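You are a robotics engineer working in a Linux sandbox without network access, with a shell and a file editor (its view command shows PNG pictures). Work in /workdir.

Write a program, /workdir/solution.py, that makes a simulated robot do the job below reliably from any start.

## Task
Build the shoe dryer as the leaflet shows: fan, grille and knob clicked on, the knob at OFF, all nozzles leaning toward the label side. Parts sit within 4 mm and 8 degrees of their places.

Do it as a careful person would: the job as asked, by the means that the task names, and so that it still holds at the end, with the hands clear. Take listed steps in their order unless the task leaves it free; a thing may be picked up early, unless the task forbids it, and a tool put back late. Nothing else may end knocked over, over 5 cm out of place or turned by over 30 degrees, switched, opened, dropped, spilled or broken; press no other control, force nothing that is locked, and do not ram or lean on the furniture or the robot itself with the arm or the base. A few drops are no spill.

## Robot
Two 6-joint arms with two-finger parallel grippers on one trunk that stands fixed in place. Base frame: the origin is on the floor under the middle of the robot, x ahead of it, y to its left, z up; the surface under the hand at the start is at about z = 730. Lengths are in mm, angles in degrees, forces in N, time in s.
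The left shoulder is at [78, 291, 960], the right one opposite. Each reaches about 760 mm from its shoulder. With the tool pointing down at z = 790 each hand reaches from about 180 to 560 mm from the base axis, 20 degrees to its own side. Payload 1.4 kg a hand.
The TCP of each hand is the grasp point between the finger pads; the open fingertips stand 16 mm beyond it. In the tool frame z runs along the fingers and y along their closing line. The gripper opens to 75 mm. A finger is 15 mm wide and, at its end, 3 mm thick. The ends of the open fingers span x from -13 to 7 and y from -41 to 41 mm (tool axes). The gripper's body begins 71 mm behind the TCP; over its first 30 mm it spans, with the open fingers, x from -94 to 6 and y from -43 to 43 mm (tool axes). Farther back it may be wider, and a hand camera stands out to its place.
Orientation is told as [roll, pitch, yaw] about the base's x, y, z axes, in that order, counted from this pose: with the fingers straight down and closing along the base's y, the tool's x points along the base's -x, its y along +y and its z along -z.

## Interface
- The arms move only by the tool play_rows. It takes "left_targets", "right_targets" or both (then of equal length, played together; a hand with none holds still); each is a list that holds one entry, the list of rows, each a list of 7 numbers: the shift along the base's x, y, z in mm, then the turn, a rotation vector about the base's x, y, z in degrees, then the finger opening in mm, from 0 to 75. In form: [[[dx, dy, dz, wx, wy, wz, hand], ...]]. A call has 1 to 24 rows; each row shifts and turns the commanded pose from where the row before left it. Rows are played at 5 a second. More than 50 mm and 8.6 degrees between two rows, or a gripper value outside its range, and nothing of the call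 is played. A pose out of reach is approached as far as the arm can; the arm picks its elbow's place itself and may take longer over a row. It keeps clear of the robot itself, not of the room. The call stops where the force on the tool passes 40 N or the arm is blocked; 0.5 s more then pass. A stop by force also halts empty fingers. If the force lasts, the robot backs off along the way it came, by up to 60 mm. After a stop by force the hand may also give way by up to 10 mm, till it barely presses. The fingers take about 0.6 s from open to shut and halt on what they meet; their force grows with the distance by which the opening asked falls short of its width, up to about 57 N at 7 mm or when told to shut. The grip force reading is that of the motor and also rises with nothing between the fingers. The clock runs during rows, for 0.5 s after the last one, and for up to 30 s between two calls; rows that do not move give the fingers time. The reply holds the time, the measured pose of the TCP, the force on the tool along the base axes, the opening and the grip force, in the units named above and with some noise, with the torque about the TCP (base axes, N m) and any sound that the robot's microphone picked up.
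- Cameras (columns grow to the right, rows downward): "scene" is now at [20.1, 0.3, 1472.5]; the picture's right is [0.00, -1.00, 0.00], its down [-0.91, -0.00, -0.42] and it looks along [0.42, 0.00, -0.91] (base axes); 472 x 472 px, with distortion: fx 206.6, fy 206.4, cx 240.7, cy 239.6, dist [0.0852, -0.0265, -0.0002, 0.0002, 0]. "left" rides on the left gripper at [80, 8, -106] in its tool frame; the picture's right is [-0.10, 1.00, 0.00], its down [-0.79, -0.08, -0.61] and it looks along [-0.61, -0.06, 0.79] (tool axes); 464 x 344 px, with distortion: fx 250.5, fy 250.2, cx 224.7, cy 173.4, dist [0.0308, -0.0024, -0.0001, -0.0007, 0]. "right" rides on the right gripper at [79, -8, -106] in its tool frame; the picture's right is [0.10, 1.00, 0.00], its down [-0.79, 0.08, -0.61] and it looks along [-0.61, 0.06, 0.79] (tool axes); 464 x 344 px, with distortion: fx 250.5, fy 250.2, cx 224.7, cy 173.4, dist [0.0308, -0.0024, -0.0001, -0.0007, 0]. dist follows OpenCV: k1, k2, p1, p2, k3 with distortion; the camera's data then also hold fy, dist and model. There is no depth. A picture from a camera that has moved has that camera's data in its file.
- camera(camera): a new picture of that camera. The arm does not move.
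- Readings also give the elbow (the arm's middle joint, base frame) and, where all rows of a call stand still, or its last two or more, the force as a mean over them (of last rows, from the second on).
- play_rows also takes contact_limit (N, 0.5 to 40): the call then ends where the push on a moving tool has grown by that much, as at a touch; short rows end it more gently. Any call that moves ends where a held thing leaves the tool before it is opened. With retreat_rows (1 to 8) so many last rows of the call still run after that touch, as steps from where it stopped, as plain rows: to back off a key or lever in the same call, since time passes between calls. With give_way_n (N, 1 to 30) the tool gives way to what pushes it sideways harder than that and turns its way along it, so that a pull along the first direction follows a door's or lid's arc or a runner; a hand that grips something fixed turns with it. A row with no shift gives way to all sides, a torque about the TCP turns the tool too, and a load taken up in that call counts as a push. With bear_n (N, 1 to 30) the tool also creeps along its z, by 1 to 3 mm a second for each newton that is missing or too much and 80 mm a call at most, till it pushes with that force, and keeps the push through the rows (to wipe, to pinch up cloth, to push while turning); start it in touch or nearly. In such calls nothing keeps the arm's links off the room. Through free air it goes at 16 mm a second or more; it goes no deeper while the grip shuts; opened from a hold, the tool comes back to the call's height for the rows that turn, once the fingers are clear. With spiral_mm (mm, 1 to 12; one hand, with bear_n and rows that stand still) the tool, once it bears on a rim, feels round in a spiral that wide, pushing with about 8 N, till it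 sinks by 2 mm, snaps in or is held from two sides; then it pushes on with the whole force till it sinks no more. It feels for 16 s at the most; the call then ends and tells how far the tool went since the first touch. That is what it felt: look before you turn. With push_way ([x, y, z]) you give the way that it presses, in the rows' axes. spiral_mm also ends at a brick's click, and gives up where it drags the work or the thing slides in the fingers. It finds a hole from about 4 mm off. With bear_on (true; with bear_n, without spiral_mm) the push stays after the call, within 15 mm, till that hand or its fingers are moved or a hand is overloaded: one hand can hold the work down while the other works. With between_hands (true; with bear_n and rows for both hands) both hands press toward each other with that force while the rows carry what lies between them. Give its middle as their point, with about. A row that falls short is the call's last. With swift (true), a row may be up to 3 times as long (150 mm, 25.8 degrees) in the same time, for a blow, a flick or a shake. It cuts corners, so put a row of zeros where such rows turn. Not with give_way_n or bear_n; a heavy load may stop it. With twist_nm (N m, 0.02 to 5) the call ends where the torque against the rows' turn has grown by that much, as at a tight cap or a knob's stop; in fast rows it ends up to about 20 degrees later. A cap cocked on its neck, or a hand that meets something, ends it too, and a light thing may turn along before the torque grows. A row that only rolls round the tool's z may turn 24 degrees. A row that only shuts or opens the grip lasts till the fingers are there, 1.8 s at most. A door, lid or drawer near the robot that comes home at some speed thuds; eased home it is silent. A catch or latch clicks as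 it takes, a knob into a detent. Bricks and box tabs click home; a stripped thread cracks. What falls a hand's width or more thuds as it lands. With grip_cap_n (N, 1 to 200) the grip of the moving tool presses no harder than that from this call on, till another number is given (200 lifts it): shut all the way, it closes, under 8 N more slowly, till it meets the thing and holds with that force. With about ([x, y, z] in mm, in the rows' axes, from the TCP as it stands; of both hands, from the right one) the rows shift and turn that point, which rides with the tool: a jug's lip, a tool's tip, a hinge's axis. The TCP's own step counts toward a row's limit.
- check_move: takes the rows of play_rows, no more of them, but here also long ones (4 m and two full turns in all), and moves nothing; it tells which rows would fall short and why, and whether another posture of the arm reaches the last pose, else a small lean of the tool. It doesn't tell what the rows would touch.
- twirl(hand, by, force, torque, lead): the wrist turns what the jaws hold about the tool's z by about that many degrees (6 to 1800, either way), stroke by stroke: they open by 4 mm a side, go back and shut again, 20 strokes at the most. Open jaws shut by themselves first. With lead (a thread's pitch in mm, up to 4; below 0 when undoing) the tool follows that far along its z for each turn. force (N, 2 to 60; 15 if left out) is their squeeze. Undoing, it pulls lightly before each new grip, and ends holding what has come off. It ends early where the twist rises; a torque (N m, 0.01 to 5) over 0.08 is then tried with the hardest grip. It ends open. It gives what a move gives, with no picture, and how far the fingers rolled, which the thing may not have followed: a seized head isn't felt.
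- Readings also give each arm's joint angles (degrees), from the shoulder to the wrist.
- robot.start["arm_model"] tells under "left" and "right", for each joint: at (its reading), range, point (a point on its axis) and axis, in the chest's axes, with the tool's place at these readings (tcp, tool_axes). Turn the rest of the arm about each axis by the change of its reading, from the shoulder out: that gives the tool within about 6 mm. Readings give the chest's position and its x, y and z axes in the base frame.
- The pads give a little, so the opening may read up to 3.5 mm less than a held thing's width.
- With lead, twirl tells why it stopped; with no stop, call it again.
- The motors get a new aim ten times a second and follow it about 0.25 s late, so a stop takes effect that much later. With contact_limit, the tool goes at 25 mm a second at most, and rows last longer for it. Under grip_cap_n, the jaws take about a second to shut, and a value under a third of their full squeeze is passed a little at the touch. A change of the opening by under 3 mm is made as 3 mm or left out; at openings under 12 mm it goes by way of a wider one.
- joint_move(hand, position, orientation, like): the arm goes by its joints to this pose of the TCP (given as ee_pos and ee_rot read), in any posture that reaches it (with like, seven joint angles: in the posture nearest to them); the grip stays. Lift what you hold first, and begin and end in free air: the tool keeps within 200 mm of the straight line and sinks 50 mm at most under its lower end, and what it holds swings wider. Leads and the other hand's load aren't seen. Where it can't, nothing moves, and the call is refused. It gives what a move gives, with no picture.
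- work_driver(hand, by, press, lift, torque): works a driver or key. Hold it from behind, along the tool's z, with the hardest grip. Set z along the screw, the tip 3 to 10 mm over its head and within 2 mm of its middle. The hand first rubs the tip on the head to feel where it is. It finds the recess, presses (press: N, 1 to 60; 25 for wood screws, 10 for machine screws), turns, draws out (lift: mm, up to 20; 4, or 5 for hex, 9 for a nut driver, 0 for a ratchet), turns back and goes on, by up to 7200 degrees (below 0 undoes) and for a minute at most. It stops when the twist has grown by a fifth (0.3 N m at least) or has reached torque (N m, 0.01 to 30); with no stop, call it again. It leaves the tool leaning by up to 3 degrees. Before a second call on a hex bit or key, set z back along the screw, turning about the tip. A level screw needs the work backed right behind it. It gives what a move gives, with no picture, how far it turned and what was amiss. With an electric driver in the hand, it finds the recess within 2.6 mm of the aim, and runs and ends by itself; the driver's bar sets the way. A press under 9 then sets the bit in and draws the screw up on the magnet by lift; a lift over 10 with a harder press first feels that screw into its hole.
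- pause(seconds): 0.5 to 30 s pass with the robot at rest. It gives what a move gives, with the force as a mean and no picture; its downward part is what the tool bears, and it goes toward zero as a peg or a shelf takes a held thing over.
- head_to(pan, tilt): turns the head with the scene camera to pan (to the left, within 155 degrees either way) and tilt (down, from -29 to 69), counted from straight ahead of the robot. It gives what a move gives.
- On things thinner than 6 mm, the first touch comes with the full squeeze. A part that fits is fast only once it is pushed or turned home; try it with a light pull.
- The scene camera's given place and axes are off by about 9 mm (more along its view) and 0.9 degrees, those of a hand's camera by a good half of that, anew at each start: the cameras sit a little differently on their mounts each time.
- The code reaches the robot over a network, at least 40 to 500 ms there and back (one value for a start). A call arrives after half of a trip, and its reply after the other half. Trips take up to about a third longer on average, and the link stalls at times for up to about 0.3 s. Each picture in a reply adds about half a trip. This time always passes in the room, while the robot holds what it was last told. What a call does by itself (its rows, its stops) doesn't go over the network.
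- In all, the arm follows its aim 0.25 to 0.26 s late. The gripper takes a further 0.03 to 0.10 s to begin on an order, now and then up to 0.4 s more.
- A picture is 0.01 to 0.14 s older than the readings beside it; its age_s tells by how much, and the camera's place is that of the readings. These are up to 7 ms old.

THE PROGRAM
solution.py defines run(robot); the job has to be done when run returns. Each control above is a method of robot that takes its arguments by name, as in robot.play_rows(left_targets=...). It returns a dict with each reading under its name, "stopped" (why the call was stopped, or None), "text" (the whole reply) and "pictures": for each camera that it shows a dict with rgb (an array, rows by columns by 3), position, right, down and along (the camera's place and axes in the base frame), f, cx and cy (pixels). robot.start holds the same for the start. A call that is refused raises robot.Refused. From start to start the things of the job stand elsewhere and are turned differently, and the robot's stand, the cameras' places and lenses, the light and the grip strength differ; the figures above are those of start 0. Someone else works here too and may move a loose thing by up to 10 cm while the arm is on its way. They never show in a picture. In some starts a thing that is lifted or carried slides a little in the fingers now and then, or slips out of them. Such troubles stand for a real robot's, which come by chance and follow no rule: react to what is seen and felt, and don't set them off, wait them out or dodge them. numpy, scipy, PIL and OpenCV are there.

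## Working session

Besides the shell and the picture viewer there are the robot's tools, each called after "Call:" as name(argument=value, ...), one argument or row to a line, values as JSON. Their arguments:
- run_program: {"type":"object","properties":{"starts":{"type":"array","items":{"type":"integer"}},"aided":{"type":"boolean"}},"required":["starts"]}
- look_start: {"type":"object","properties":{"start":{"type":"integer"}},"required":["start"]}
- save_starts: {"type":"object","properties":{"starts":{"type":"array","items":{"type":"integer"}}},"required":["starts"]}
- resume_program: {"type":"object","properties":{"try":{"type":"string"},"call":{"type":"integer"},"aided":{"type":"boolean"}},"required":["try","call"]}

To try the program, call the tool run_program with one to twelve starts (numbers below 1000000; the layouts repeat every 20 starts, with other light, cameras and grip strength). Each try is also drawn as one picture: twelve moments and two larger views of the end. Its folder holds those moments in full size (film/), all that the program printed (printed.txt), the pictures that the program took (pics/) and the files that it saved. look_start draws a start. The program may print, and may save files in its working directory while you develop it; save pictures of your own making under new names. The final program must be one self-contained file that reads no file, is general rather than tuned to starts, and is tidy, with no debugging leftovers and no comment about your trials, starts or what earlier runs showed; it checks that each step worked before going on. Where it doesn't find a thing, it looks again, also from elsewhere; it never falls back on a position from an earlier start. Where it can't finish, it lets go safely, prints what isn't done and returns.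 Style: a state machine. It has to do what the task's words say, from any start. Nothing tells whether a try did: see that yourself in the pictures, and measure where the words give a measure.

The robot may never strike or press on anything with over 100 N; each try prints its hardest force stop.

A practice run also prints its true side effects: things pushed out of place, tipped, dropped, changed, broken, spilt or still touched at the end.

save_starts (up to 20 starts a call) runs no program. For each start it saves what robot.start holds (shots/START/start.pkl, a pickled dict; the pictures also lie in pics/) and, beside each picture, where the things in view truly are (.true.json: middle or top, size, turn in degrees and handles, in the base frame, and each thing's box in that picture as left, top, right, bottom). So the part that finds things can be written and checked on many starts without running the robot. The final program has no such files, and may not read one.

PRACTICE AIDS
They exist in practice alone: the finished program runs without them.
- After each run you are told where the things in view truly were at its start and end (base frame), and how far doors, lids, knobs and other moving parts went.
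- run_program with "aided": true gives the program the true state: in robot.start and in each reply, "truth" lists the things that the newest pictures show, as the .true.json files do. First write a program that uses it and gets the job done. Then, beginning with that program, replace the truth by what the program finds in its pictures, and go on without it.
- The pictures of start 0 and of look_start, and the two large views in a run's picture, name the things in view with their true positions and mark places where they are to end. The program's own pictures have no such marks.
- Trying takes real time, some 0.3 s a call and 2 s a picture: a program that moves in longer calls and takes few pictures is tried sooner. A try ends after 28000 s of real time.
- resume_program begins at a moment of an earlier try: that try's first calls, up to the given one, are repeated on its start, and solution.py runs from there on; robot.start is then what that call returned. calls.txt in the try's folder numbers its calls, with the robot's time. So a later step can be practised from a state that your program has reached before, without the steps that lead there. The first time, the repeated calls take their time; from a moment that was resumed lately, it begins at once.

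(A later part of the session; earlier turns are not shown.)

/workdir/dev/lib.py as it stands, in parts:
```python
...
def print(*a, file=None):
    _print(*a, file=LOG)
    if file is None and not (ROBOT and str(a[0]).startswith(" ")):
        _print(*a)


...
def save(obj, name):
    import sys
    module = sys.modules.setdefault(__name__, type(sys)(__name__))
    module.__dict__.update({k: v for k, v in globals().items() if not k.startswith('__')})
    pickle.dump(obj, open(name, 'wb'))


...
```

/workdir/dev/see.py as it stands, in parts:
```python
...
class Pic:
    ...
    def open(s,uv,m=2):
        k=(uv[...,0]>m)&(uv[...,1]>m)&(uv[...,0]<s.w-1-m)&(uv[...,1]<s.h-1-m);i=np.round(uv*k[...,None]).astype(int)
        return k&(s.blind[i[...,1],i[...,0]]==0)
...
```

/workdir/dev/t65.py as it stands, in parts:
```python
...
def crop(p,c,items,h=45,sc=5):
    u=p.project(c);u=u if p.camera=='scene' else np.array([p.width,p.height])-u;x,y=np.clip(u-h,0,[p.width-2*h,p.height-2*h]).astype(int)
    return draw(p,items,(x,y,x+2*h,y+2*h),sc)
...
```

Call:
run_program(
  starts=[124,125,126,127,129,130,148],
)

```text
start 124: the program ran to its end; ended at 1328 s after 995 calls; force stops 0; side effects: none; picture: runs/064_start124/film.png
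truly, at the start (base frame, mm): white dryer base middle [492.0, -34.0, 775.0], turned -89.0 degrees; blue air filter middle [337.0, -1.0, 747.0], turned -89.0 degrees; short air tube middle [556.0, 345.0, 777.0], turned -137.0 degrees; small orange nozzle middle [355.0, 119.0, 771.0], turned -169.0 degrees; short air tube middle [574.0, -243.0, 777.0], turned 126.0 degrees; small orange nozzle middle [454.0, -254.0, 771.0], turned -165.0 degrees; long air tube middle [555.0, 222.0, 805.0], turned 140.0 degrees; large orange nozzle middle [453.0, 267.0, 780.0], turned 18.0 degrees; long air tube middle [296.0, -339.0, 805.0], turned 90.0 degrees; large orange nozzle middle [425.0, -418.0, 780.0], turned 151.0 degrees; black fan rotor middle [280.0, 64.0, 754.0], turned -75.0 degrees; grey fan grille middle [271.0, -90.0, 748.0], turned 40.0 degrees; black timer knob middle [306.0, -221.0, 748.0], turned -72.0 degrees; brown work board middle [437.0, -34.0, 744.0], turned -89.0 degrees
truly, at the end (base frame, mm): white dryer base middle [493.0, -34.0, 775.0], turned -89.0 degrees; blue air filter middle [455.0, -3.0, 807.0], turned -55.0 degrees; short air tube middle [452.0, 74.0, 821.0], turned 90.0 degrees; small orange nozzle middle [442.0, 73.0, 876.0], turned -89.0 degrees; short air tube middle [454.0, -143.0, 821.0], turned 90.0 degrees; small orange nozzle middle [444.0, -143.0, 876.0], turned -88.0 degrees; long air tube middle [537.0, 21.0, 849.0], turned 93.0 degrees; large orange nozzle middle [520.0, 21.0, 940.0], turned -90.0 degrees; long air tube middle [538.0, -89.0, 849.0], turned 90.0 degrees; large orange nozzle middle [521.0, -89.0, 940.0], turned -89.0 degrees; grey fan grille middle [454.0, -2.0, 810.0], turned 85.0 degrees; black timer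 knob middle [451.0, -78.0, 809.0], turned -89.0 degrees

start 125: the program ran to its end; ended at 2115 s after 1338 calls; force stops 0; side effects: none; picture: runs/064_start125/film.png
truly, at the start (base frame, mm): white dryer base middle [542.0, -41.0, 775.0], turned -88.0 degrees; blue air filter middle [329.0, 222.0, 747.0], turned 20.0 degrees; short air tube middle [604.0, 289.0, 777.0], turned -33.0 degrees; small orange nozzle middle [496.0, 244.0, 771.0], turned 103.0 degrees; short air tube middle [578.0, -232.0, 777.0], turned -107.0 degrees; small orange nozzle middle [498.0, -306.0, 753.0], turned 0.0 degrees; long air tube middle [658.0, 207.0, 795.0], turned -74.0 degrees; large orange nozzle middle [435.0, 372.0, 780.0], turned -105.0 degrees; long air tube middle [367.0, -391.0, 805.0], turned 66.0 degrees; large orange nozzle middle [505.0, -403.0, 780.0], turned -144.0 degrees; black fan rotor middle [502.0, 180.0, 754.0], turned 134.0 degrees; grey fan grille middle [389.0, -98.0, 749.0], turned -88.0 degrees; black timer knob middle [429.0, -187.0, 748.0], turned -117.0 degrees
truly, at the end (base frame, mm): white dryer base middle [542.0, -41.0, 775.0], turned -88.0 degrees; blue air filter middle [503.0, -11.0, 807.0], turned 10.0 degrees; short air tube middle [498.0, 65.0, 821.0], turned -89.0 degrees; small orange nozzle middle [488.0, 64.0, 876.0], turned -88.0 degrees; short air tube middle [505.0, -151.0, 821.0], turned -89.0 degrees; small orange nozzle middle [494.0, -152.0, 876.0], turned -88.0 degrees; long air tube middle [585.0, 14.0, 849.0], turned -89.0 degrees; large orange nozzle middle [568.0, 13.0, 940.0], turned -88.0 degrees; long air tube middle [588.0, -94.0, 849.0], turned 91.0 degrees; large orange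 nozzle middle [571.0, -95.0, 940.0], turned -88.0 degrees; grey fan grille middle [503.0, -10.0, 810.0], turned -60.0 degrees; black timer knob middle [502.0, -86.0, 809.0], turned -89.0 degrees
PICK: the grille is not where it was
PUT_DOWN: the small nozzle is not where it was
PUT_DOWN: the small nozzle is not where it was
PUT_DOWN: the small nozzle is not where it was

start 126: the program ran to its end; ended at 1893 s after 1284 calls; force stops 0; side effects: none; picture: runs/064_start126/film.png
truly, at the start (base frame, mm): white dryer base middle [500.0, 73.0, 775.0], turned -92.0 degrees; blue air filter middle [475.0, 296.0, 747.0], turned 138.0 degrees; short air tube middle [551.0, 454.0, 777.0], turned 0.0 degrees; small orange nozzle middle [381.0, 343.0, 771.0], turned 3.0 degrees; short air tube middle [612.0, -292.0, 767.0], turned -31.0 degrees; small orange nozzle middle [477.0, -125.0, 771.0], turned 111.0 degrees; long air tube middle [520.0, 388.0, 805.0], turned 1.0 degrees; large orange nozzle middle [383.0, 472.0, 780.0], turned -25.0 degrees; long air tube middle [532.0, -336.0, 805.0], turned 20.0 degrees; large orange nozzle middle [371.0, -303.0, 780.0], turned 129.0 degrees; black fan rotor middle [458.0, 463.0, 754.0], turned -126.0 degrees; grey fan grille middle [343.0, 26.0, 749.0], turned -92.0 degrees; black timer knob middle [264.0, -34.0, 743.0], turned -108.0 degrees; brown work board middle [445.0, 75.0, 744.0], turned -92.0 degrees
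truly, at the end (base frame, mm): white dryer base middle [506.0, 70.0, 775.0], turned -94.0 degrees; blue air filter middle [471.0, 104.0, 807.0], turned 111.0 degrees; short air tube middle [474.0, 181.0, 821.0], turned -95.0 degrees; small orange nozzle middle [464.0, 182.0, 876.0], turned -94.0 degrees; short air tube middle [459.0, -35.0, 821.0], turned 86.0 degrees; small orange nozzle middle [448.0, -35.0, 876.0], turned -94.0 degrees; long air tube middle [555.0, 122.0, 849.0], turned -94.0 degrees; large orange nozzle middle [538.0, 122.0, 940.0], turned -93.0 degrees; long air tube middle [548.0, 13.0, 849.0], turned 86.0 degrees; large orange nozzle middle [531.0, 13.0, 940.0], turned -93.0 degrees; grey fan grille middle [471.0, 105.0, 810.0], turned -39.0 degrees; black timer knob middle [462.0, 29.0, 809.0], turned -93.0 degrees
PICK: the knob is not where it was
PICK: the knob cannot be made out in the fingers

start 127: the program ran to its end; ended at 2041 s after 1246 calls; force stops 0; side effects: none; picture: runs/064_start127/film.png
truly, at the start (base frame, mm): white dryer base middle [536.0, -71.0, 775.0], turned -90.0 degrees; blue air filter middle [351.0, -40.0, 747.0], turned 93.0 degrees; short air tube middle [640.0, 218.0, 777.0], turned -103.0 degrees; small orange nozzle middle [416.0, 137.0, 771.0], turned 86.0 degrees; small orange nozzle middle [437.0, -302.0, 775.0], turned -90.0 degrees; long air tube middle [585.0, 174.0, 805.0], turned 116.0 degrees; large orange nozzle middle [406.0, 224.0, 755.0], turned -104.0 degrees; long air tube middle [523.0, -345.0, 805.0], turned -23.0 degrees; large orange nozzle middle [494.0, -496.0, 780.0], turned -32.0 degrees; black fan rotor middle [413.0, 332.0, 754.0], turned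 136.0 degrees; grey fan grille middle [323.0, -122.0, 749.0], turned 140.0 degrees; black timer knob middle [377.0, -286.0, 748.0], turned 157.0 degrees; brown work board middle [481.0, -71.0, 744.0], turned -90.0 degrees
truly, at the end (base frame, mm): white dryer base middle [536.0, -71.0, 775.0], turned -90.0 degrees; blue air filter middle [499.0, -40.0, 807.0], turned -17.0 degrees; short air tube middle [497.0, 36.0, 821.0], turned -90.0 degrees; small orange nozzle middle [487.0, 37.0, 876.0], turned -90.0 degrees; short air tube middle [496.0, -180.0, 821.0], turned 90.0 degrees; small orange nozzle middle [486.0, -180.0, 876.0], turned -90.0 degrees; long air tube middle [581.0, -15.0, 849.0], turned 90.0 degrees; large orange nozzle middle [563.0, -15.0, 940.0], turned -91.0 degrees; long air tube middle [581.0, -127.0, 849.0], turned -90.0 degrees; large orange nozzle middle [564.0, -127.0, 940.0], turned -90.0 degrees; grey fan grille middle [498.0, -40.0, 810.0], turned 127.0 degrees; black timer knob middle [495.0, -116.0, 809.0], turned -92.0 degrees
INSERT: a move was stopped: stopped in row 5 (right hand): the held thing left the tool; the commanded pose is now the measured one
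RECOVER: the large nozzle has slipped out
PUT_DOWN: a move was stopped: stopped in row 22 (left hand): the held thing left the tool; the commanded pose is now the measured one
RECOVER: the large nozzle has slipped out

start 129: the program ran to its end; ended at 1811 s after 1188 calls; force stops 0; side effects: none; picture: runs/064_start129/film.png
truly, at the start (base frame, mm): white dryer base middle [535.0, 20.0, 775.0], turned -90.0 degrees; blue air filter middle [393.0, -132.0, 747.0], turned -28.0 degrees; short air tube middle [550.0, 335.0, 777.0], turned 111.0 degrees; short air tube middle [702.0, -270.0, 743.0], turned -82.0 degrees; small orange nozzle middle [481.0, -173.0, 771.0], turned -76.0 degrees; long air tube middle [661.0, 352.0, 795.0], turned -129.0 degrees; large orange nozzle middle [425.0, 325.0, 784.0], turned -180.0 degrees; long air tube middle [371.0, -378.0, 805.0], turned 98.0 degrees; large orange nozzle middle [510.0, -262.0, 780.0], turned -19.0 degrees; black fan rotor middle [346.0, 383.0, 754.0], turned 44.0 degrees; grey fan grille middle [380.0, -32.0, 749.0], turned -90.0 degrees; black timer knob middle [323.0, -140.0, 748.0], turned 35.0 degrees; brown work board middle [480.0, 20.0, 744.0], turned -90.0 degrees
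truly, at the end (base frame, mm): white dryer base middle [535.0, 20.0, 775.0], turned -90.0 degrees; blue air filter middle [498.0, 52.0, 807.0], turned -4.0 degrees; short air tube middle [496.0, 128.0, 821.0], turned 90.0 degrees; small orange nozzle middle [486.0, 127.0, 876.0], turned -91.0 degrees; short air tube middle [495.0, -87.0, 821.0], turned -91.0 degrees; small orange nozzle middle [485.0, -87.0, 876.0], turned -90.0 degrees; long air tube middle [580.0, 75.0, 849.0], turned -93.0 degrees; large orange nozzle middle [564.0, 76.0, 940.0], turned -91.0 degrees; long air tube middle [579.0, -36.0, 849.0], turned 90.0 degrees; large orange nozzle middle [562.0, -35.0, 940.0], turned -90.0 degrees; grey fan grille middle [497.0, 52.0, 810.0], turned -76.0 degrees; black timer knob middle [493.0, -24.0, 809.0], turned -90.0 degrees
PICK: the small nozzle is not where it was
INSERT: a move was stopped: stopped in row 8 (left hand): the held thing left the tool; the commanded pose is now the measured one
RECOVER: the large nozzle has slipped out

start 130: the program ran to its end; ended at 2077 s after 1305 calls; force stops 0; side effects: none; picture: runs/064_start130/film.png
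truly, at the start (base frame, mm): white dryer base middle [485.0, -30.0, 775.0], turned -90.0 degrees; blue air filter middle [304.0, 143.0, 747.0], turned 126.0 degrees; short air tube middle [515.0, 224.0, 777.0], turned 50.0 degrees; small orange nozzle middle [378.0, 155.0, 771.0], turned 151.0 degrees; small orange nozzle middle [308.0, -265.0, 771.0], turned -147.0 degrees; long air tube middle [543.0, 336.0, 805.0], turned 12.0 degrees; large orange nozzle middle [450.0, 340.0, 780.0], turned 153.0 degrees; long air tube middle [470.0, -297.0, 805.0], turned -169.0 degrees; large orange nozzle middle [345.0, -540.0, 752.0], turned -117.0 degrees; black fan rotor middle [334.0, 47.0, 754.0], turned -134.0 degrees; grey fan grille middle [289.0, -64.0, 749.0], turned 115.0 degrees; black timer knob middle [282.0, -149.0, 748.0], turned 121.0 degrees; brown work board middle [430.0, -30.0, 744.0], turned -90.0 degrees
truly, at the end (base frame, mm): white dryer base middle [485.0, -30.0, 775.0], turned -90.0 degrees; blue air filter middle [448.0, 2.0, 807.0], turned 90.0 degrees; short air tube middle [446.0, 77.0, 821.0], turned -90.0 degrees; small orange nozzle middle [436.0, 77.0, 876.0], turned -91.0 degrees; short air tube middle [445.0, -138.0, 821.0], turned 90.0 degrees; small orange nozzle middle [436.0, -138.0, 876.0], turned -90.0 degrees; long air tube middle [530.0, 25.0, 849.0], turned -91.0 degrees; large orange nozzle middle [513.0, 24.0, 940.0], turned -90.0 degrees; long air tube middle [530.0, -86.0, 849.0], turned -90.0 degrees; large orange nozzle middle [513.0, -87.0, 940.0], turned -90.0 degrees; grey fan grille middle [447.0, 2.0, 810.0], turned 93.0 degrees; black timer knob middle [443.0, -74.0, 809.0], turned -91.0 degrees
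PUT_DOWN: a move was stopped: stopped in row 4 (left hand): the held thing left the tool; the commanded pose is now the measured one
RECOVER: the large nozzle has slipped out
PUT_DOWN: the large nozzle is not where it was
INSERT: a move was stopped: stopped in row 7 (right hand): the held thing left the tool; the commanded pose is now the measured one
RECOVER: the large nozzle has slipped out

start 148: the program ran to its end; ended at 1885 s after 1364 calls; force stops 0; side effects: none; picture: runs/064_start148/film.png
truly, at the start (base frame, mm): white dryer base middle [546.0, -88.0, 775.0], turned -2.0 degrees; blue air filter middle [337.0, 104.0, 747.0], turned -119.0 degrees; short air tube middle [618.0, 182.0, 777.0], turned 126.0 degrees; small orange nozzle middle [407.0, 139.0, 771.0], turned 93.0 degrees; short air tube middle [636.0, -281.0, 777.0], turned -56.0 degrees; small orange nozzle middle [416.0, -287.0, 771.0], turned 110.0 degrees; long air tube middle [672.0, 298.0, 795.0], turned -54.0 degrees; large orange nozzle middle [447.0, 251.0, 780.0], turned -144.0 degrees; long air tube middle [353.0, -377.0, 805.0], turned -98.0 degrees; large orange nozzle middle [479.0, -372.0, 780.0], turned -125.0 degrees; black fan rotor middle [446.0, 364.0, 754.0], turned 133.0 degrees; grey fan grille middle [320.0, -112.0, 749.0], turned 78.0 degrees; black timer knob middle [368.0, -208.0, 748.0], turned -162.0 degrees; brown work board middle [485.0, -52.0, 744.0], turned -91.0 degrees
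truly, at the end (base frame, mm): white dryer base middle [546.0, -88.0, 775.0], turned -2.0 degrees; blue air filter middle [512.0, -125.0, 807.0], turned -139.0 degrees; short air tube middle [437.0, -123.0, 821.0], turned 178.0 degrees; small orange nozzle middle [437.0, -132.0, 876.0], turned -3.0 degrees; short air tube middle [653.0, -131.0, 821.0], turned -2.0 degrees; small orange nozzle middle [654.0, -142.0, 876.0], turned 3.0 degrees; long air tube middle [494.0, -41.0, 849.0], turned 180.0 degrees; large orange nozzle middle [492.0, -58.0, 940.0], turned -3.0 degrees; long air tube middle [602.0, -45.0, 849.0], turned 0.0 degrees; large orange nozzle middle [601.0, -62.0, 940.0], turned -2.0 degrees; grey fan grille middle [513.0, -124.0, 810.0], turned 16.0 degrees; black timer knob middle [588.0, -131.0, 809.0], turned 1.0 degrees
INSERT: the base is not where it was
PICK: the knob is not where it was
INSERT: the base is not where it was
```

```bash
cd /workdir
for s in 127 129 130; do echo == $s; grep -an "left the tool" runs/064_start$s/calls.txt | cut -c1-260; done; head -5 runs/064_start127/calls.txt | cut -c1-200; echo; grep -al "slipped out" runs/*/printed.txt | while read f; do echo "$f: $(grep -a 'slipped out' $f | sed 's/.*: the //; s/ has slipped out//' | sort | uniq -c | tr '\n' ';')"; done | tail -40
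```

```text
== 127
== 129
== 130
1 1.9 s play_rows
2 3.6 s play_rows
3 6.1 s play_rows
4 7.8 s play_rows
5 8.1 s camera

runs/033_start11/printed.txt:       1 fan;
runs/041_start25/printed.txt:       1 small nozzle;
runs/049_start43/printed.txt:       1 large nozzle;
runs/054_start70/printed.txt:       1 large nozzle;      1 short tube;
runs/055_start73/printed.txt:       1 large nozzle;
runs/057_start64/printed.txt:       1 large nozzle;
runs/064_start127/printed.txt:       2 large nozzle;
runs/064_start129/printed.txt:       1 large nozzle;
runs/064_start130/printed.txt:       2 large nozzle;
```

View /workdir/runs/064_start130/film.png

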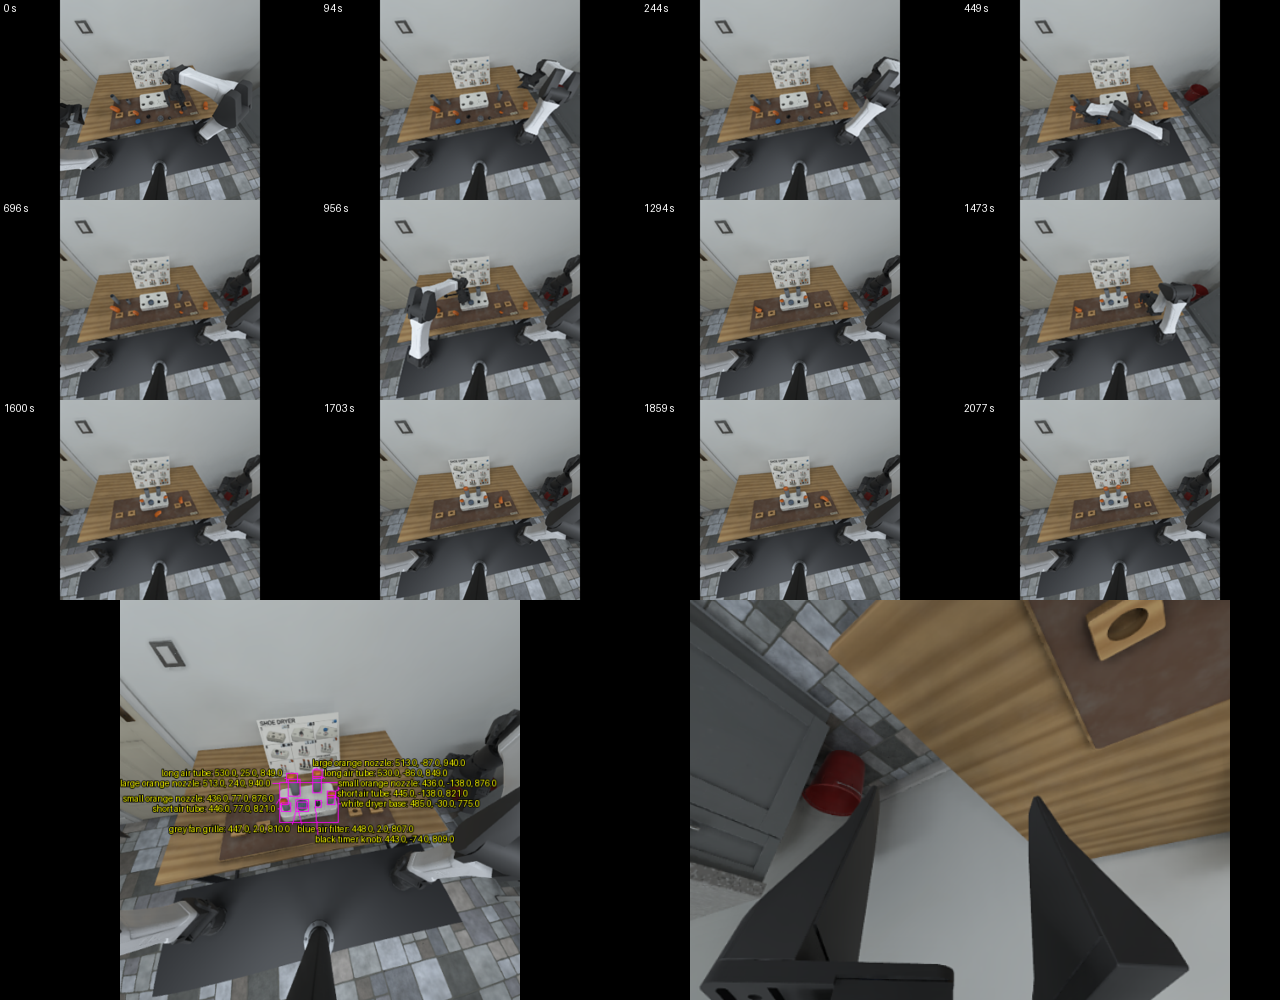

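```bash
cd /workdir && ls runs/064_start130 runs/064_start130/pics | head -30; ls runs/064_start130/pics | wc -l; cat runs/064_start130/printed.txt; awk '$2>1380' runs/064_start130/calls.txt | awk '{printf "%s:%s:%s ", $1,$2,substr($4,1,4)} END {print ""}' | cut -c1-7000
```

```text
runs/064_start130:
calls.txt
film
film.png
pics
printed.txt
solution.py

runs/064_start130/pics:
000_left.json
000_left.png
000_right.json
000_right.png
000_scene.json
000_scene.png
006_scene.json
006_scene.png
011_left.json
011_left.png
015_left.json
015_left.png
018_left.json
018_left.png
022_left.json
022_left.png
026_left.json
026_left.png
030_left.json
030_left.png
034_left.json
410
PUT_DOWN: a move was stopped: stopped in row 4 (left hand): the held thing left the tool; the commanded pose is now the measured one
RECOVER: the large nozzle has slipped out
PUT_DOWN: the large nozzle is not where it was
INSERT: a move was stopped: stopped in row 7 (right hand): the held thing left the tool; the commanded pose is now the measured one
RECOVER: the large nozzle has slipped out
889:1381.3:play 890:1382.6:play 891:1383.8:play 892:1385.0:play 893:1386.2:play 894:1387.3:play 895:1388.5:play 896:1389.7:play 897:1390.9:play 898:1392.1:play 899:1392.4:came 900:1397.1:play 901:1398.7:play 902:1399.1:came 903:1409.4:play 904:1412.2:play 905:1413.8:play 906:1414.1:came 907:1415.6:play 908:1416.8:play 909:1418.0:play 910:1419.2:play 911:1420.5:play 912:1421.7:play 913:1422.9:play 914:1424.1:play 915:1424.4:came 916:1426.9:play 917:1428.1:play 918:1429.3:play 919:1430.5:play 920:1431.7:play 921:1433.0:play 922:1434.2:play 923:1434.5:came 924:1446.0:play 925:1447.2:play 926:1447.5:came 927:1449.1:play 928:1450.3:play 929:1451.5:play 930:1452.7:play 931:1454.1:play 932:1455.5:play 933:1456.9:play 934:1458.2:play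 935:1459.6:play 936:1461.1:play 937:1462.7:play 938:1464.5:play 939:1465.7:play 940:1467.0:play 941:1468.2:play 942:1469.4:play 943:1470.6:play 944:1471.9:play 945:1473.1:play 946:1473.3:came 947:1477.4:play 948:1479.1:play 949:1479.3:came 950:1482.5:play 951:1483.9:play 952:1488.5:play 953:1490.2:play 954:1490.4:came 955:1496.5:play 956:1498.5:play 957:1498.8:came 958:1503.2:play 959:1504.9:play 960:1505.1:came 961:1508.0:play 962:1509.4:play 963:1509.7:came 964:1513.8:came 965:1524.0:play 966:1526.7:play 967:1528.3:play 968:1528.6:came 969:1530.0:play 970:1531.2:play 971:1532.4:play 972:1533.6:play 973:1534.8:play 974:1536.1:play 975:1537.2:play 976:1538.5:play 977:1538.8:came 978:1541.7:play 979:1542.9:play 980:1544.1:play 981:1545.3:play 982:1546.5:play 983:1547.7:play 984:1548.0:came 985:1556.1:play 986:1557.8:play 987:1558.1:came 988:1560.1:play 989:1561.3:play 990:1562.5:play 991:1564.0:play 992:1565.4:play 993:1566.8:play 994:1568.2:play 995:1569.7:play 996:1571.4:play 997:1573.0:play 998:1574.9:play 999:1576.5:play 1000:1578.2:play 1001:1579.8:play 1002:1582.4:play 1003:1584.2:play 1004:1585.4:play 1005:1586.8:play 1006:1588.1:play 1007:1589.3:play 1008:1590.5:play 1009:1591.7:play 1010:1592.9:play 1011:1593.2:came 1012:1599.5:play 1013:1601.1:play 1014:1601.4:came 1015:1603.2:play 1016:1618.5:play 1017:1620.1:play 1018:1620.4:came 1019:1621.9:play 1020:1623.1:play 1021:1624.3:play 1022:1625.5:play 1023:1626.7:play 1024:1627.9:play 1025:1628.2:came 1026:1630.7:play 1027:1631.9:play 1028:1633.1:play 1029:1634.3:play 1030:1635.6:play 1031:1636.8:play 1032:1637.0:came 1033:1642.7:play 1034:1644.0:play 1035:1644.4:came 1036:1646.0:play 1037:1647.2:play 1038:1648.4:play 1039:1649.7:play 1040:1651.1:play 1041:1652.5:play 1042:1652.9:came 1043:1654.5:play 1044:1655.9:play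 1045:1657.3:play 1046:1658.7:play 1047:1660.1:play 1048:1661.5:play 1049:1662.9:play 1050:1664.3:play 1051:1666.2:play 1052:1668.0:play 1053:1670.0:play 1054:1672.1:play 1055:1674.4:play 1056:1676.8:play 1057:1678.7:play 1058:1679.8:play 1059:1681.1:play 1060:1682.3:play 1061:1683.7:play 1062:1684.9:play 1063:1686.1:play 1064:1687.4:play 1065:1688.6:play 1066:1689.8:play 1067:1690.1:came 1068:1691.5:play 1069:1692.7:play 1070:1693.8:play 1071:1695.0:play 1072:1696.2:play 1073:1701.0:play 1074:1702.6:play 1075:1702.9:came 1076:1716.3:play 1077:1719.2:play 1078:1720.5:play 1079:1720.9:came 1080:1722.4:play 1081:1723.6:play 1082:1724.8:play 1083:1726.1:play 1084:1727.3:play 1085:1728.5:play 1086:1729.7:play 1087:1730.9:play 1088:1732.1:play 1089:1732.3:came 1090:1734.8:play 1091:1736.0:play 1092:1737.2:play 1093:1738.4:play 1094:1739.7:play 1095:1740.8:play 1096:1741.1:came 1097:1746.2:play 1098:1747.6:play 1099:1748.0:came 1100:1750.0:play 1101:1751.3:play 1102:1752.5:play 1103:1753.7:play 1104:1755.0:play 1105:1756.4:play 1106:1757.9:play 1107:1759.3:play 1108:1761.0:play 1109:1762.6:play 1110:1764.1:play 1111:1765.7:play 1112:1767.1:play 1113:1768.7:play 1114:1770.1:play 1115:1772.1:play 1116:1774.2:play 1117:1776.0:play 1118:1777.3:play 1119:1778.5:play 1120:1779.7:play 1121:1780.9:play 1122:1782.2:play 1123:1783.4:play 1124:1784.7:play 1125:1784.9:came 1126:1788.5:play 1127:1789.9:play 1128:1790.2:came 1129:1791.7:play 1130:1795.8:play 1131:1797.6:play 1132:1797.8:came 1133:1799.4:play 1134:1800.6:play 1135:1801.8:play 1136:1803.0:play 1137:1804.3:play 1138:1805.5:play 1139:1806.7:play 1140:1807.0:came 1141:1809.4:play 1142:1810.8:play 1143:1812.0:play 1144:1813.2:play 1145:1814.3:play 1146:1815.5:play 1147:1816.7:play 1148:1817.0:came 1149:1820.1:play 1150:1821.9:play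 1151:1825.0:play 1152:1826.3:play 1153:1826.6:came 1154:1830.0:play 1155:1831.4:play 1156:1836.3:play 1157:1838.0:play 1158:1838.3:came 1159:1843.0:play 1160:1844.8:play 1161:1845.2:came 1162:1848.3:play 1163:1849.7:play 1164:1850.0:came 1165:1852.8:play 1166:1854.2:play 1167:1854.6:came 1168:1858.8:came 1169:1864.6:play 1170:1867.8:play 1171:1869.5:play 1172:1869.8:came 1173:1871.3:play 1174:1872.5:play 1175:1873.8:play 1176:1875.0:play 1177:1876.2:play 1178:1877.3:play 1179:1877.6:came 1180:1880.1:play 1181:1881.4:play 1182:1882.6:play 1183:1883.8:play 1184:1885.1:play 1185:1886.3:play 1186:1886.6:came 1187:1894.7:play 1188:1896.4:play 1189:1896.7:came 1190:1898.3:play 1191:1899.6:play 1192:1900.8:play 1193:1902.2:play 1194:1903.7:play 1195:1905.1:play 1196:1906.6:play 1197:1908.0:play 1198:1909.5:play 1199:1911.1:play 1200:1912.5:play 1201:1914.5:play 1202:1916.4:play 1203:1917.9:play 1204:1919.7:play 1205:1921.4:play 1206:1922.7:play 1207:1923.9:play 1208:1925.2:play 1209:1926.4:play 1210:1927.6:play 1211:1928.8:play 1212:1930.0:play 1213:1931.3:play 1214:1931.6:came 1215:1934.4:play 1216:1936.1:play 1217:1936.3:came 1218:1938.1:play 1219:1953.0:play 1220:1954.6:play 1221:1955.0:came 1222:1956.5:play 1223:1957.7:play 1224:1958.9:play 1225:1960.1:play 1226:1961.3:play 1227:1962.5:play 1228:1962.8:came 1229:1965.3:play 1230:1966.5:play 1231:1967.8:play 1232:1969.0:play 1233:1970.2:play 1234:1971.5:play 1235:1971.7:came 1236:1976.0:play 1237:1977.8:play 1238:1978.1:came 1239:1979.7:play 1240:1980.9:play 1241:1982.1:play 1242:1983.5:play 1243:1983.8:came 1244:1985.5:play 1245:1986.9:play 1246:1987.2:came 1247:1989.0:play 1248:1990.4:play 1249:1991.9:play 1250:1993.2:play 1251:1994.7:play 1252:1995.0:came 1253:1996.6:play 1254:1998.0:play 1255:1999.5:play 1256:2000.8:play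 1257:2001.1:came 1258:2002.8:play 1259:2004.2:play 1260:2005.7:play 1261:2007.1:play 1262:2008.5:play 1263:2009.9:play 1264:2011.3:play 1265:2012.7:play 1266:2014.1:play 1267:2015.5:play 1268:2017.6:play 1269:2019.3:play 1270:2021.3:play 1271:2023.5:play 1272:2026.1:play 1273:2028.8:play 1274:2030.5:play 1275:2031.8:play 1276:2033.0:play 1277:2034.2:play 1278:2035.5:play 1279:2036.7:play 1280:2037.9:play 1281:2039.1:play 1282:2040.4:play 1283:2041.6:play 1284:2041.9:came 1285:2043.2:play 1286:2044.4:play 1287:2045.6:play 1288:2046.8:play 1289:2048.0:play 1290:2049.2:play 1291:2053.8:play 1292:2055.2:play 1293:2055.5:came 1294:2057.1:play 1295:2059.7:play 1296:2061.3:play 1297:2061.6:came 1298:2064.4:play 1299:2066.0:play 1300:2067.4:play 1301:2070.0:play 1302:2071.8:play 1303:2072.1:came 1304:2075.0:play 1305:2076.9:play 
```

```bash
cd /workdir && wc -l src/*.py; grep -n "slip" -i src/*.py | cut -c1-200
```

```text
   187 src/a_geometry.py
   133 src/b_mesh.py
   124 src/c_fixtures.py
   302 src/d_vision.py
   226 src/e_rig.py
   281 src/f_parts.py
   182 src/g_world.py
   265 src/h_arm.py
   270 src/i_eyes.py
   211 src/i_find.py
   187 src/j_plan.py
   279 src/k_hands.py
   290 src/l_job.py
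   145 src/z_dev.py
  3082 total
src/d_vision.py:213:        slips = np.zeros((len(views), 4))
src/d_vision.py:215:            matches = [Match(picture, meshes, shifted(frame @ self.T, slip[:3]), reach, others, **options)
src/d_vision.py:216:                       for (picture, frame, others, _), slip in zip(views, slips)]
src/d_vision.py:218:                self._improve(views, matches, slips, max(0.4, reach / sharpen), prior, stiffness)
src/d_vision.py:219:        self.matches = [(match, shifted(view[1] @ self.T, slip[:3]), slip[3]) for view, match, slip in zip(views, matches, slips)]
src/d_vision.py:229:    def _improve(self, views, matches, slips, sigma, prior, stiffness):
src/d_vision.py:231:        for (_, frame, _, slack), match, slip in zip(views, matches, slips):
src/d_vision.py:232:            T, tight = shifted(frame @ self.T, slip[:3]), np.array([slack, slack, slack, self.SWELL]) ** -2
src/d_vision.py:233:            miss, slopes = match.miss(T, slip[3]), match.slopes(T)
src/d_vision.py:238:            own = give @ (g[6:] + slip * tight)
src/d_vision.py:244:        for slip, (own, coupling) in zip(slips, couplings):
src/d_vision.py:245:            slip -= own + coupling @ step
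src/k_hands.py:69:            raise Setback(f"the {hold.part.kind.name} has slipped out")
```

```bash
cd /workdir && cat > /tmp/m1.py <<'EOF'
import sys, glob, os
from PIL import Image, ImageDraw
run, lo, hi, out = sys.argv[1], int(sys.argv[2]), int(sys.argv[3]), sys.argv[4]
files = sorted((f for f in glob.glob(f'runs/{run}/pics/*.png') if lo <= int(os.path.basename(f).split('_')[0]) <= hi), key=lambda f: int(os.path.basename(f).split('_')[0]))
W, H = 348, 258
cols = 4
rows = (len(files) + cols - 1) // cols
im = Image.new('RGB', (W * cols, H * rows))
for i, f in enumerate(files):
    p = Image.open(f).convert('RGB')
    if 'scene' in f:
        p = p.crop((120, 130, 420, 352))
    p = p.resize((W, H))
    ImageDraw.Draw(p).text((4, 4), os.path.basename(f), fill=(255, 255, 0))
    im.paste(p, (W * (i % cols), H * (i // cols)))
im.save(out)
print(len(files))
EOF
python3 /tmp/m1.py 064_start130 1075 1170 v/s130b.png; python3 /tmp/m1.py 064_start130 850 965 v/s130a.png; sed -n 40,135p src/k_hands.py
```

```text
11
19
        grip = part.kind.spun_like(part.T, leg.source, True) @ leg.grip
        try:
            arm.creep(grip @ pose(p=(0, 0, -34)), grip[:3, 2], within=1.5)
            arm.creep(grip @ pose(p=(0, 0, -1)), grip[:3, 2], stride=8, touch=4)
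            self._sight(arm, part, 1.5, 1.5, 0.8, 1, 1, 0.4 * spin)
            print('    before', step_between(arm.tool, grip).round(1), file=LOG)  # DEV
            arm.set_opening(0, rows=6)
            print('    width', arm.width, round(leg.width, 1), step_between(arm.tool, grip).round(1), file=LOG)  # DEV
            if abs(arm.width + 1 - leg.width) > 4:
                part.lose()
                raise Setback(f"the fingers did not close on the {part.kind.name}")
        except Setback:
            arm.set_opening(leg.width + leg.gap, rows=4)
            arm.retreat(arm.tool @ BACK_OFF, stride=10)
            raise
        T = inv(arm.tool) @ part.T
        middle = move(inv(arm.tool) @ part.kind.spun_like(part.T, leg.source, True) @ leg.grip, (0, 0, 9))
        arm.held = Hold(arm.side, part, shifted(T, -middle * [0, 1, 0]), arm.width, leg.gap)
        rolls = abs(part.T[2, 2]) < 0.85 or leg.gap < PICK_GAP
        part.T = None
        arm.creep(shifted(arm.tool, LIFT * UP), UP, stride=7, within=3)
        self.check_hold(arm, 1.2, 0.4, 1.2, 2.5, 3, 2.5, spin=8.0 * rolls)
        arm.held.first = arm.held.T

    def check_hold(self, arm, *doubt, spin=0.0):
        """Makes sure by feel and sight that the part is still in the hand; returns the picture."""
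        hold = arm.held
        if arm.width < 0.5 * hold.width:
            self._lose(arm)
            raise Setback(f"the {hold.part.kind.name} has slipped out")
        picture = self.eyes.see_hold(arm, *doubt, spin=spin)
        if picture is None:
            self.abandon(arm)
            raise Setback(f"the {hold.part.kind.name} cannot be made out in the fingers")
        return picture

    def _lose(self, arm):
        hold, arm.held = arm.held, None
        hold.part.last_seen = move(arm.tool @ hold.T, hold.part.kind.centre)
        hold.part.last_seen[2] = self.world.ground(hold.part.last_seen[None])[0] + 10
        arm.set_opening(hold.width + 1 + RELEASE_GAP, rows=4)

    def abandon(self, arm):
        """Lowers a part that is badly held onto a free spot of the board till it touches, and lets go."""
        hold, world = arm.held, self.world
        centre, tilted = move(hold.T, hold.part.kind.centre), pose(arm.tool[:3, :3])
        spots = free_spots(world, world.solids(), 20) + (hold.part.kind.radius + LIFT) * UP
        tools = (pose(p=spots)[:, None] @ SPINS @ tilted @ pose(p=-centre)).reshape(-1, 4, 4)
        room = np.minimum(*(self.rig.reach(arm.side, shifted(tools, -drop * UP))[1] for drop in (0, hold.part.kind.radius + LIFT)))
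        tools = tools[room > 3]
        gaps = world.clearance(arm.side, shifted(tools, -LIFT * UP), arm.width, world.solids(["board"]), hold.spheres())
        for tool in tools[np.argsort(-gaps)][:8]:
            with contextlib.suppress(NoWay):
                arm.travel(tool)
                break
        arm.creep(shifted(arm.tool, -220 * UP), touch=220, within=3)
        self._lose(arm)
        arm.retreat(shifted(arm.tool @ BACK_OFF, LIFT * UP))

    def _within_reach(self, arm, goal):
        """Refuses a tool pose that the arm cannot take freely with its present grip."""
        gap = self.world.clearance(arm.side, goal[None], arm.width + RELEASE_GAP, self.world.solids())[0]
        if self.rig.reach(arm.side, goal)[1] < 0.5 or gap < -2.5:
            raise Setback("the part has shifted too far in the fingers")

    def release(self, arm, gap=RELEASE_GAP):
        """Lets go and backs off; the part is then taken to lie where it was held."""
        hold, tool = arm.held, arm.tool
        hold.part.T, arm.held = tool @ hold.T, None
        arm.set_opening(hold.width + 1 + gap, rows=4)
        arm.retreat(tool @ BACK_OFF)
        return hold.part

    def put_down(self, arm, target):
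        """Sets the held part down on the board; a nozzle that is to stand comes down on its heel."""
        hold = arm.held
        top_heavy = hold.part.kind.colour == "orange" and target[2, 2] > 0.99
        target = target @ pose(rx(-2.5 * top_heavy))
        arm.travel(shifted(target, LIFT * UP) @ inv(hold.T))
        self.eyes.learn(self.check_hold(arm, *STEADY), more=[self._held_screen(arm)])
        goal, point = hold.part.kind.spun_like(target, arm.tool @ hold.T) @ inv(hold.T), move(hold.T, hold.part.kind.centre)
        self._within_reach(arm, goal)
        arm.creep(shifted(goal, 9 * UP), point=point, within=1.5)
        plunge = Plunge(arm, goal, point)
        plunge.steer(6)
        plunge.sink(4)
        if top_heavy:
            self._settle(arm, plunge)
        else:
            plunge.push(1.5)
        part = self.release(arm, hold.gap)
        part.T = self.world.grounded(part.kind, part.kind.nearest_rest(part.T)[0])
        self._sight(arm, part, 3, 3, 1.5, 4, 4, 4)

    @staticmethod
    def _settle(arm, plunge):
```

View /workdir/v/s130b.png

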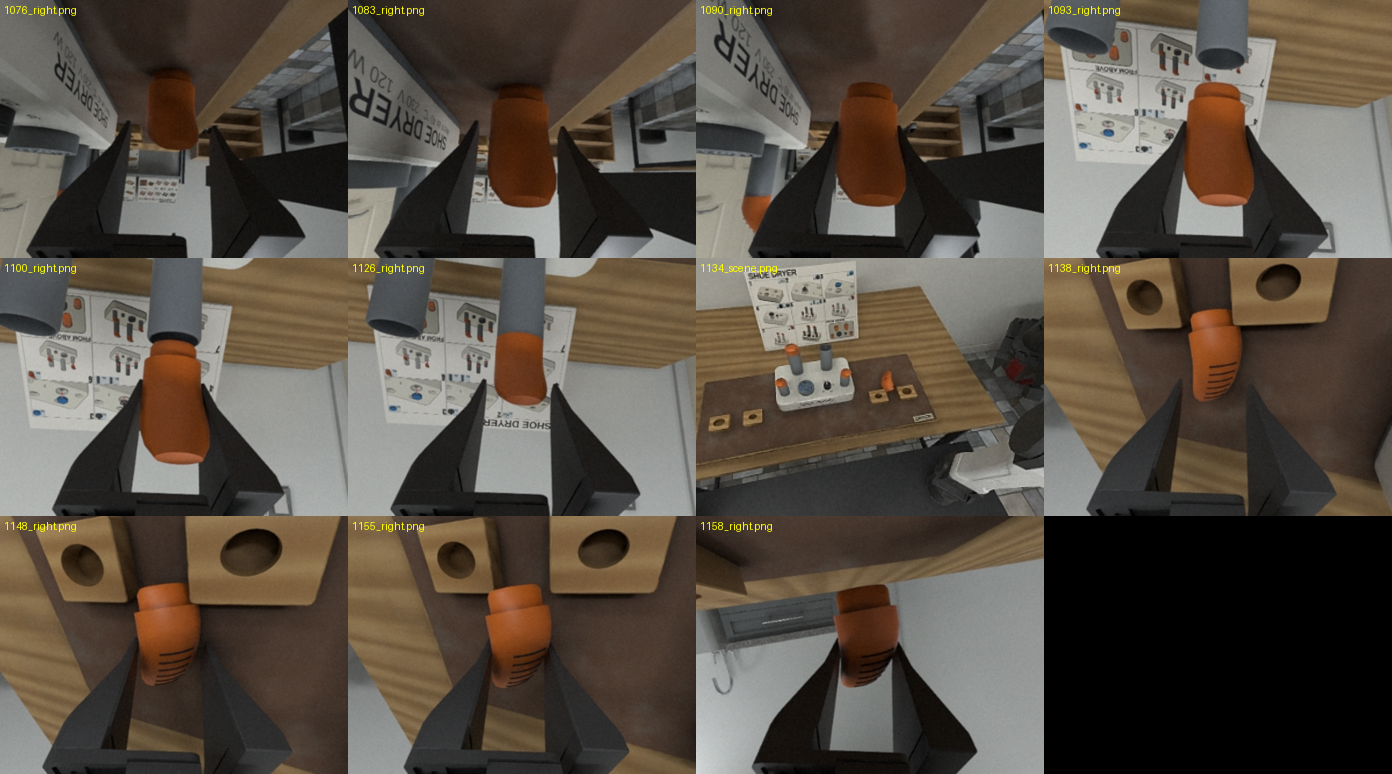

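```bash
cd /workdir && python3 /tmp/m1.py 064_start130 1158 1290 v/s130c.png; python3 /tmp/m1.py 064_start130 940 1075 v/s130a.png
```

```text
20
19
```

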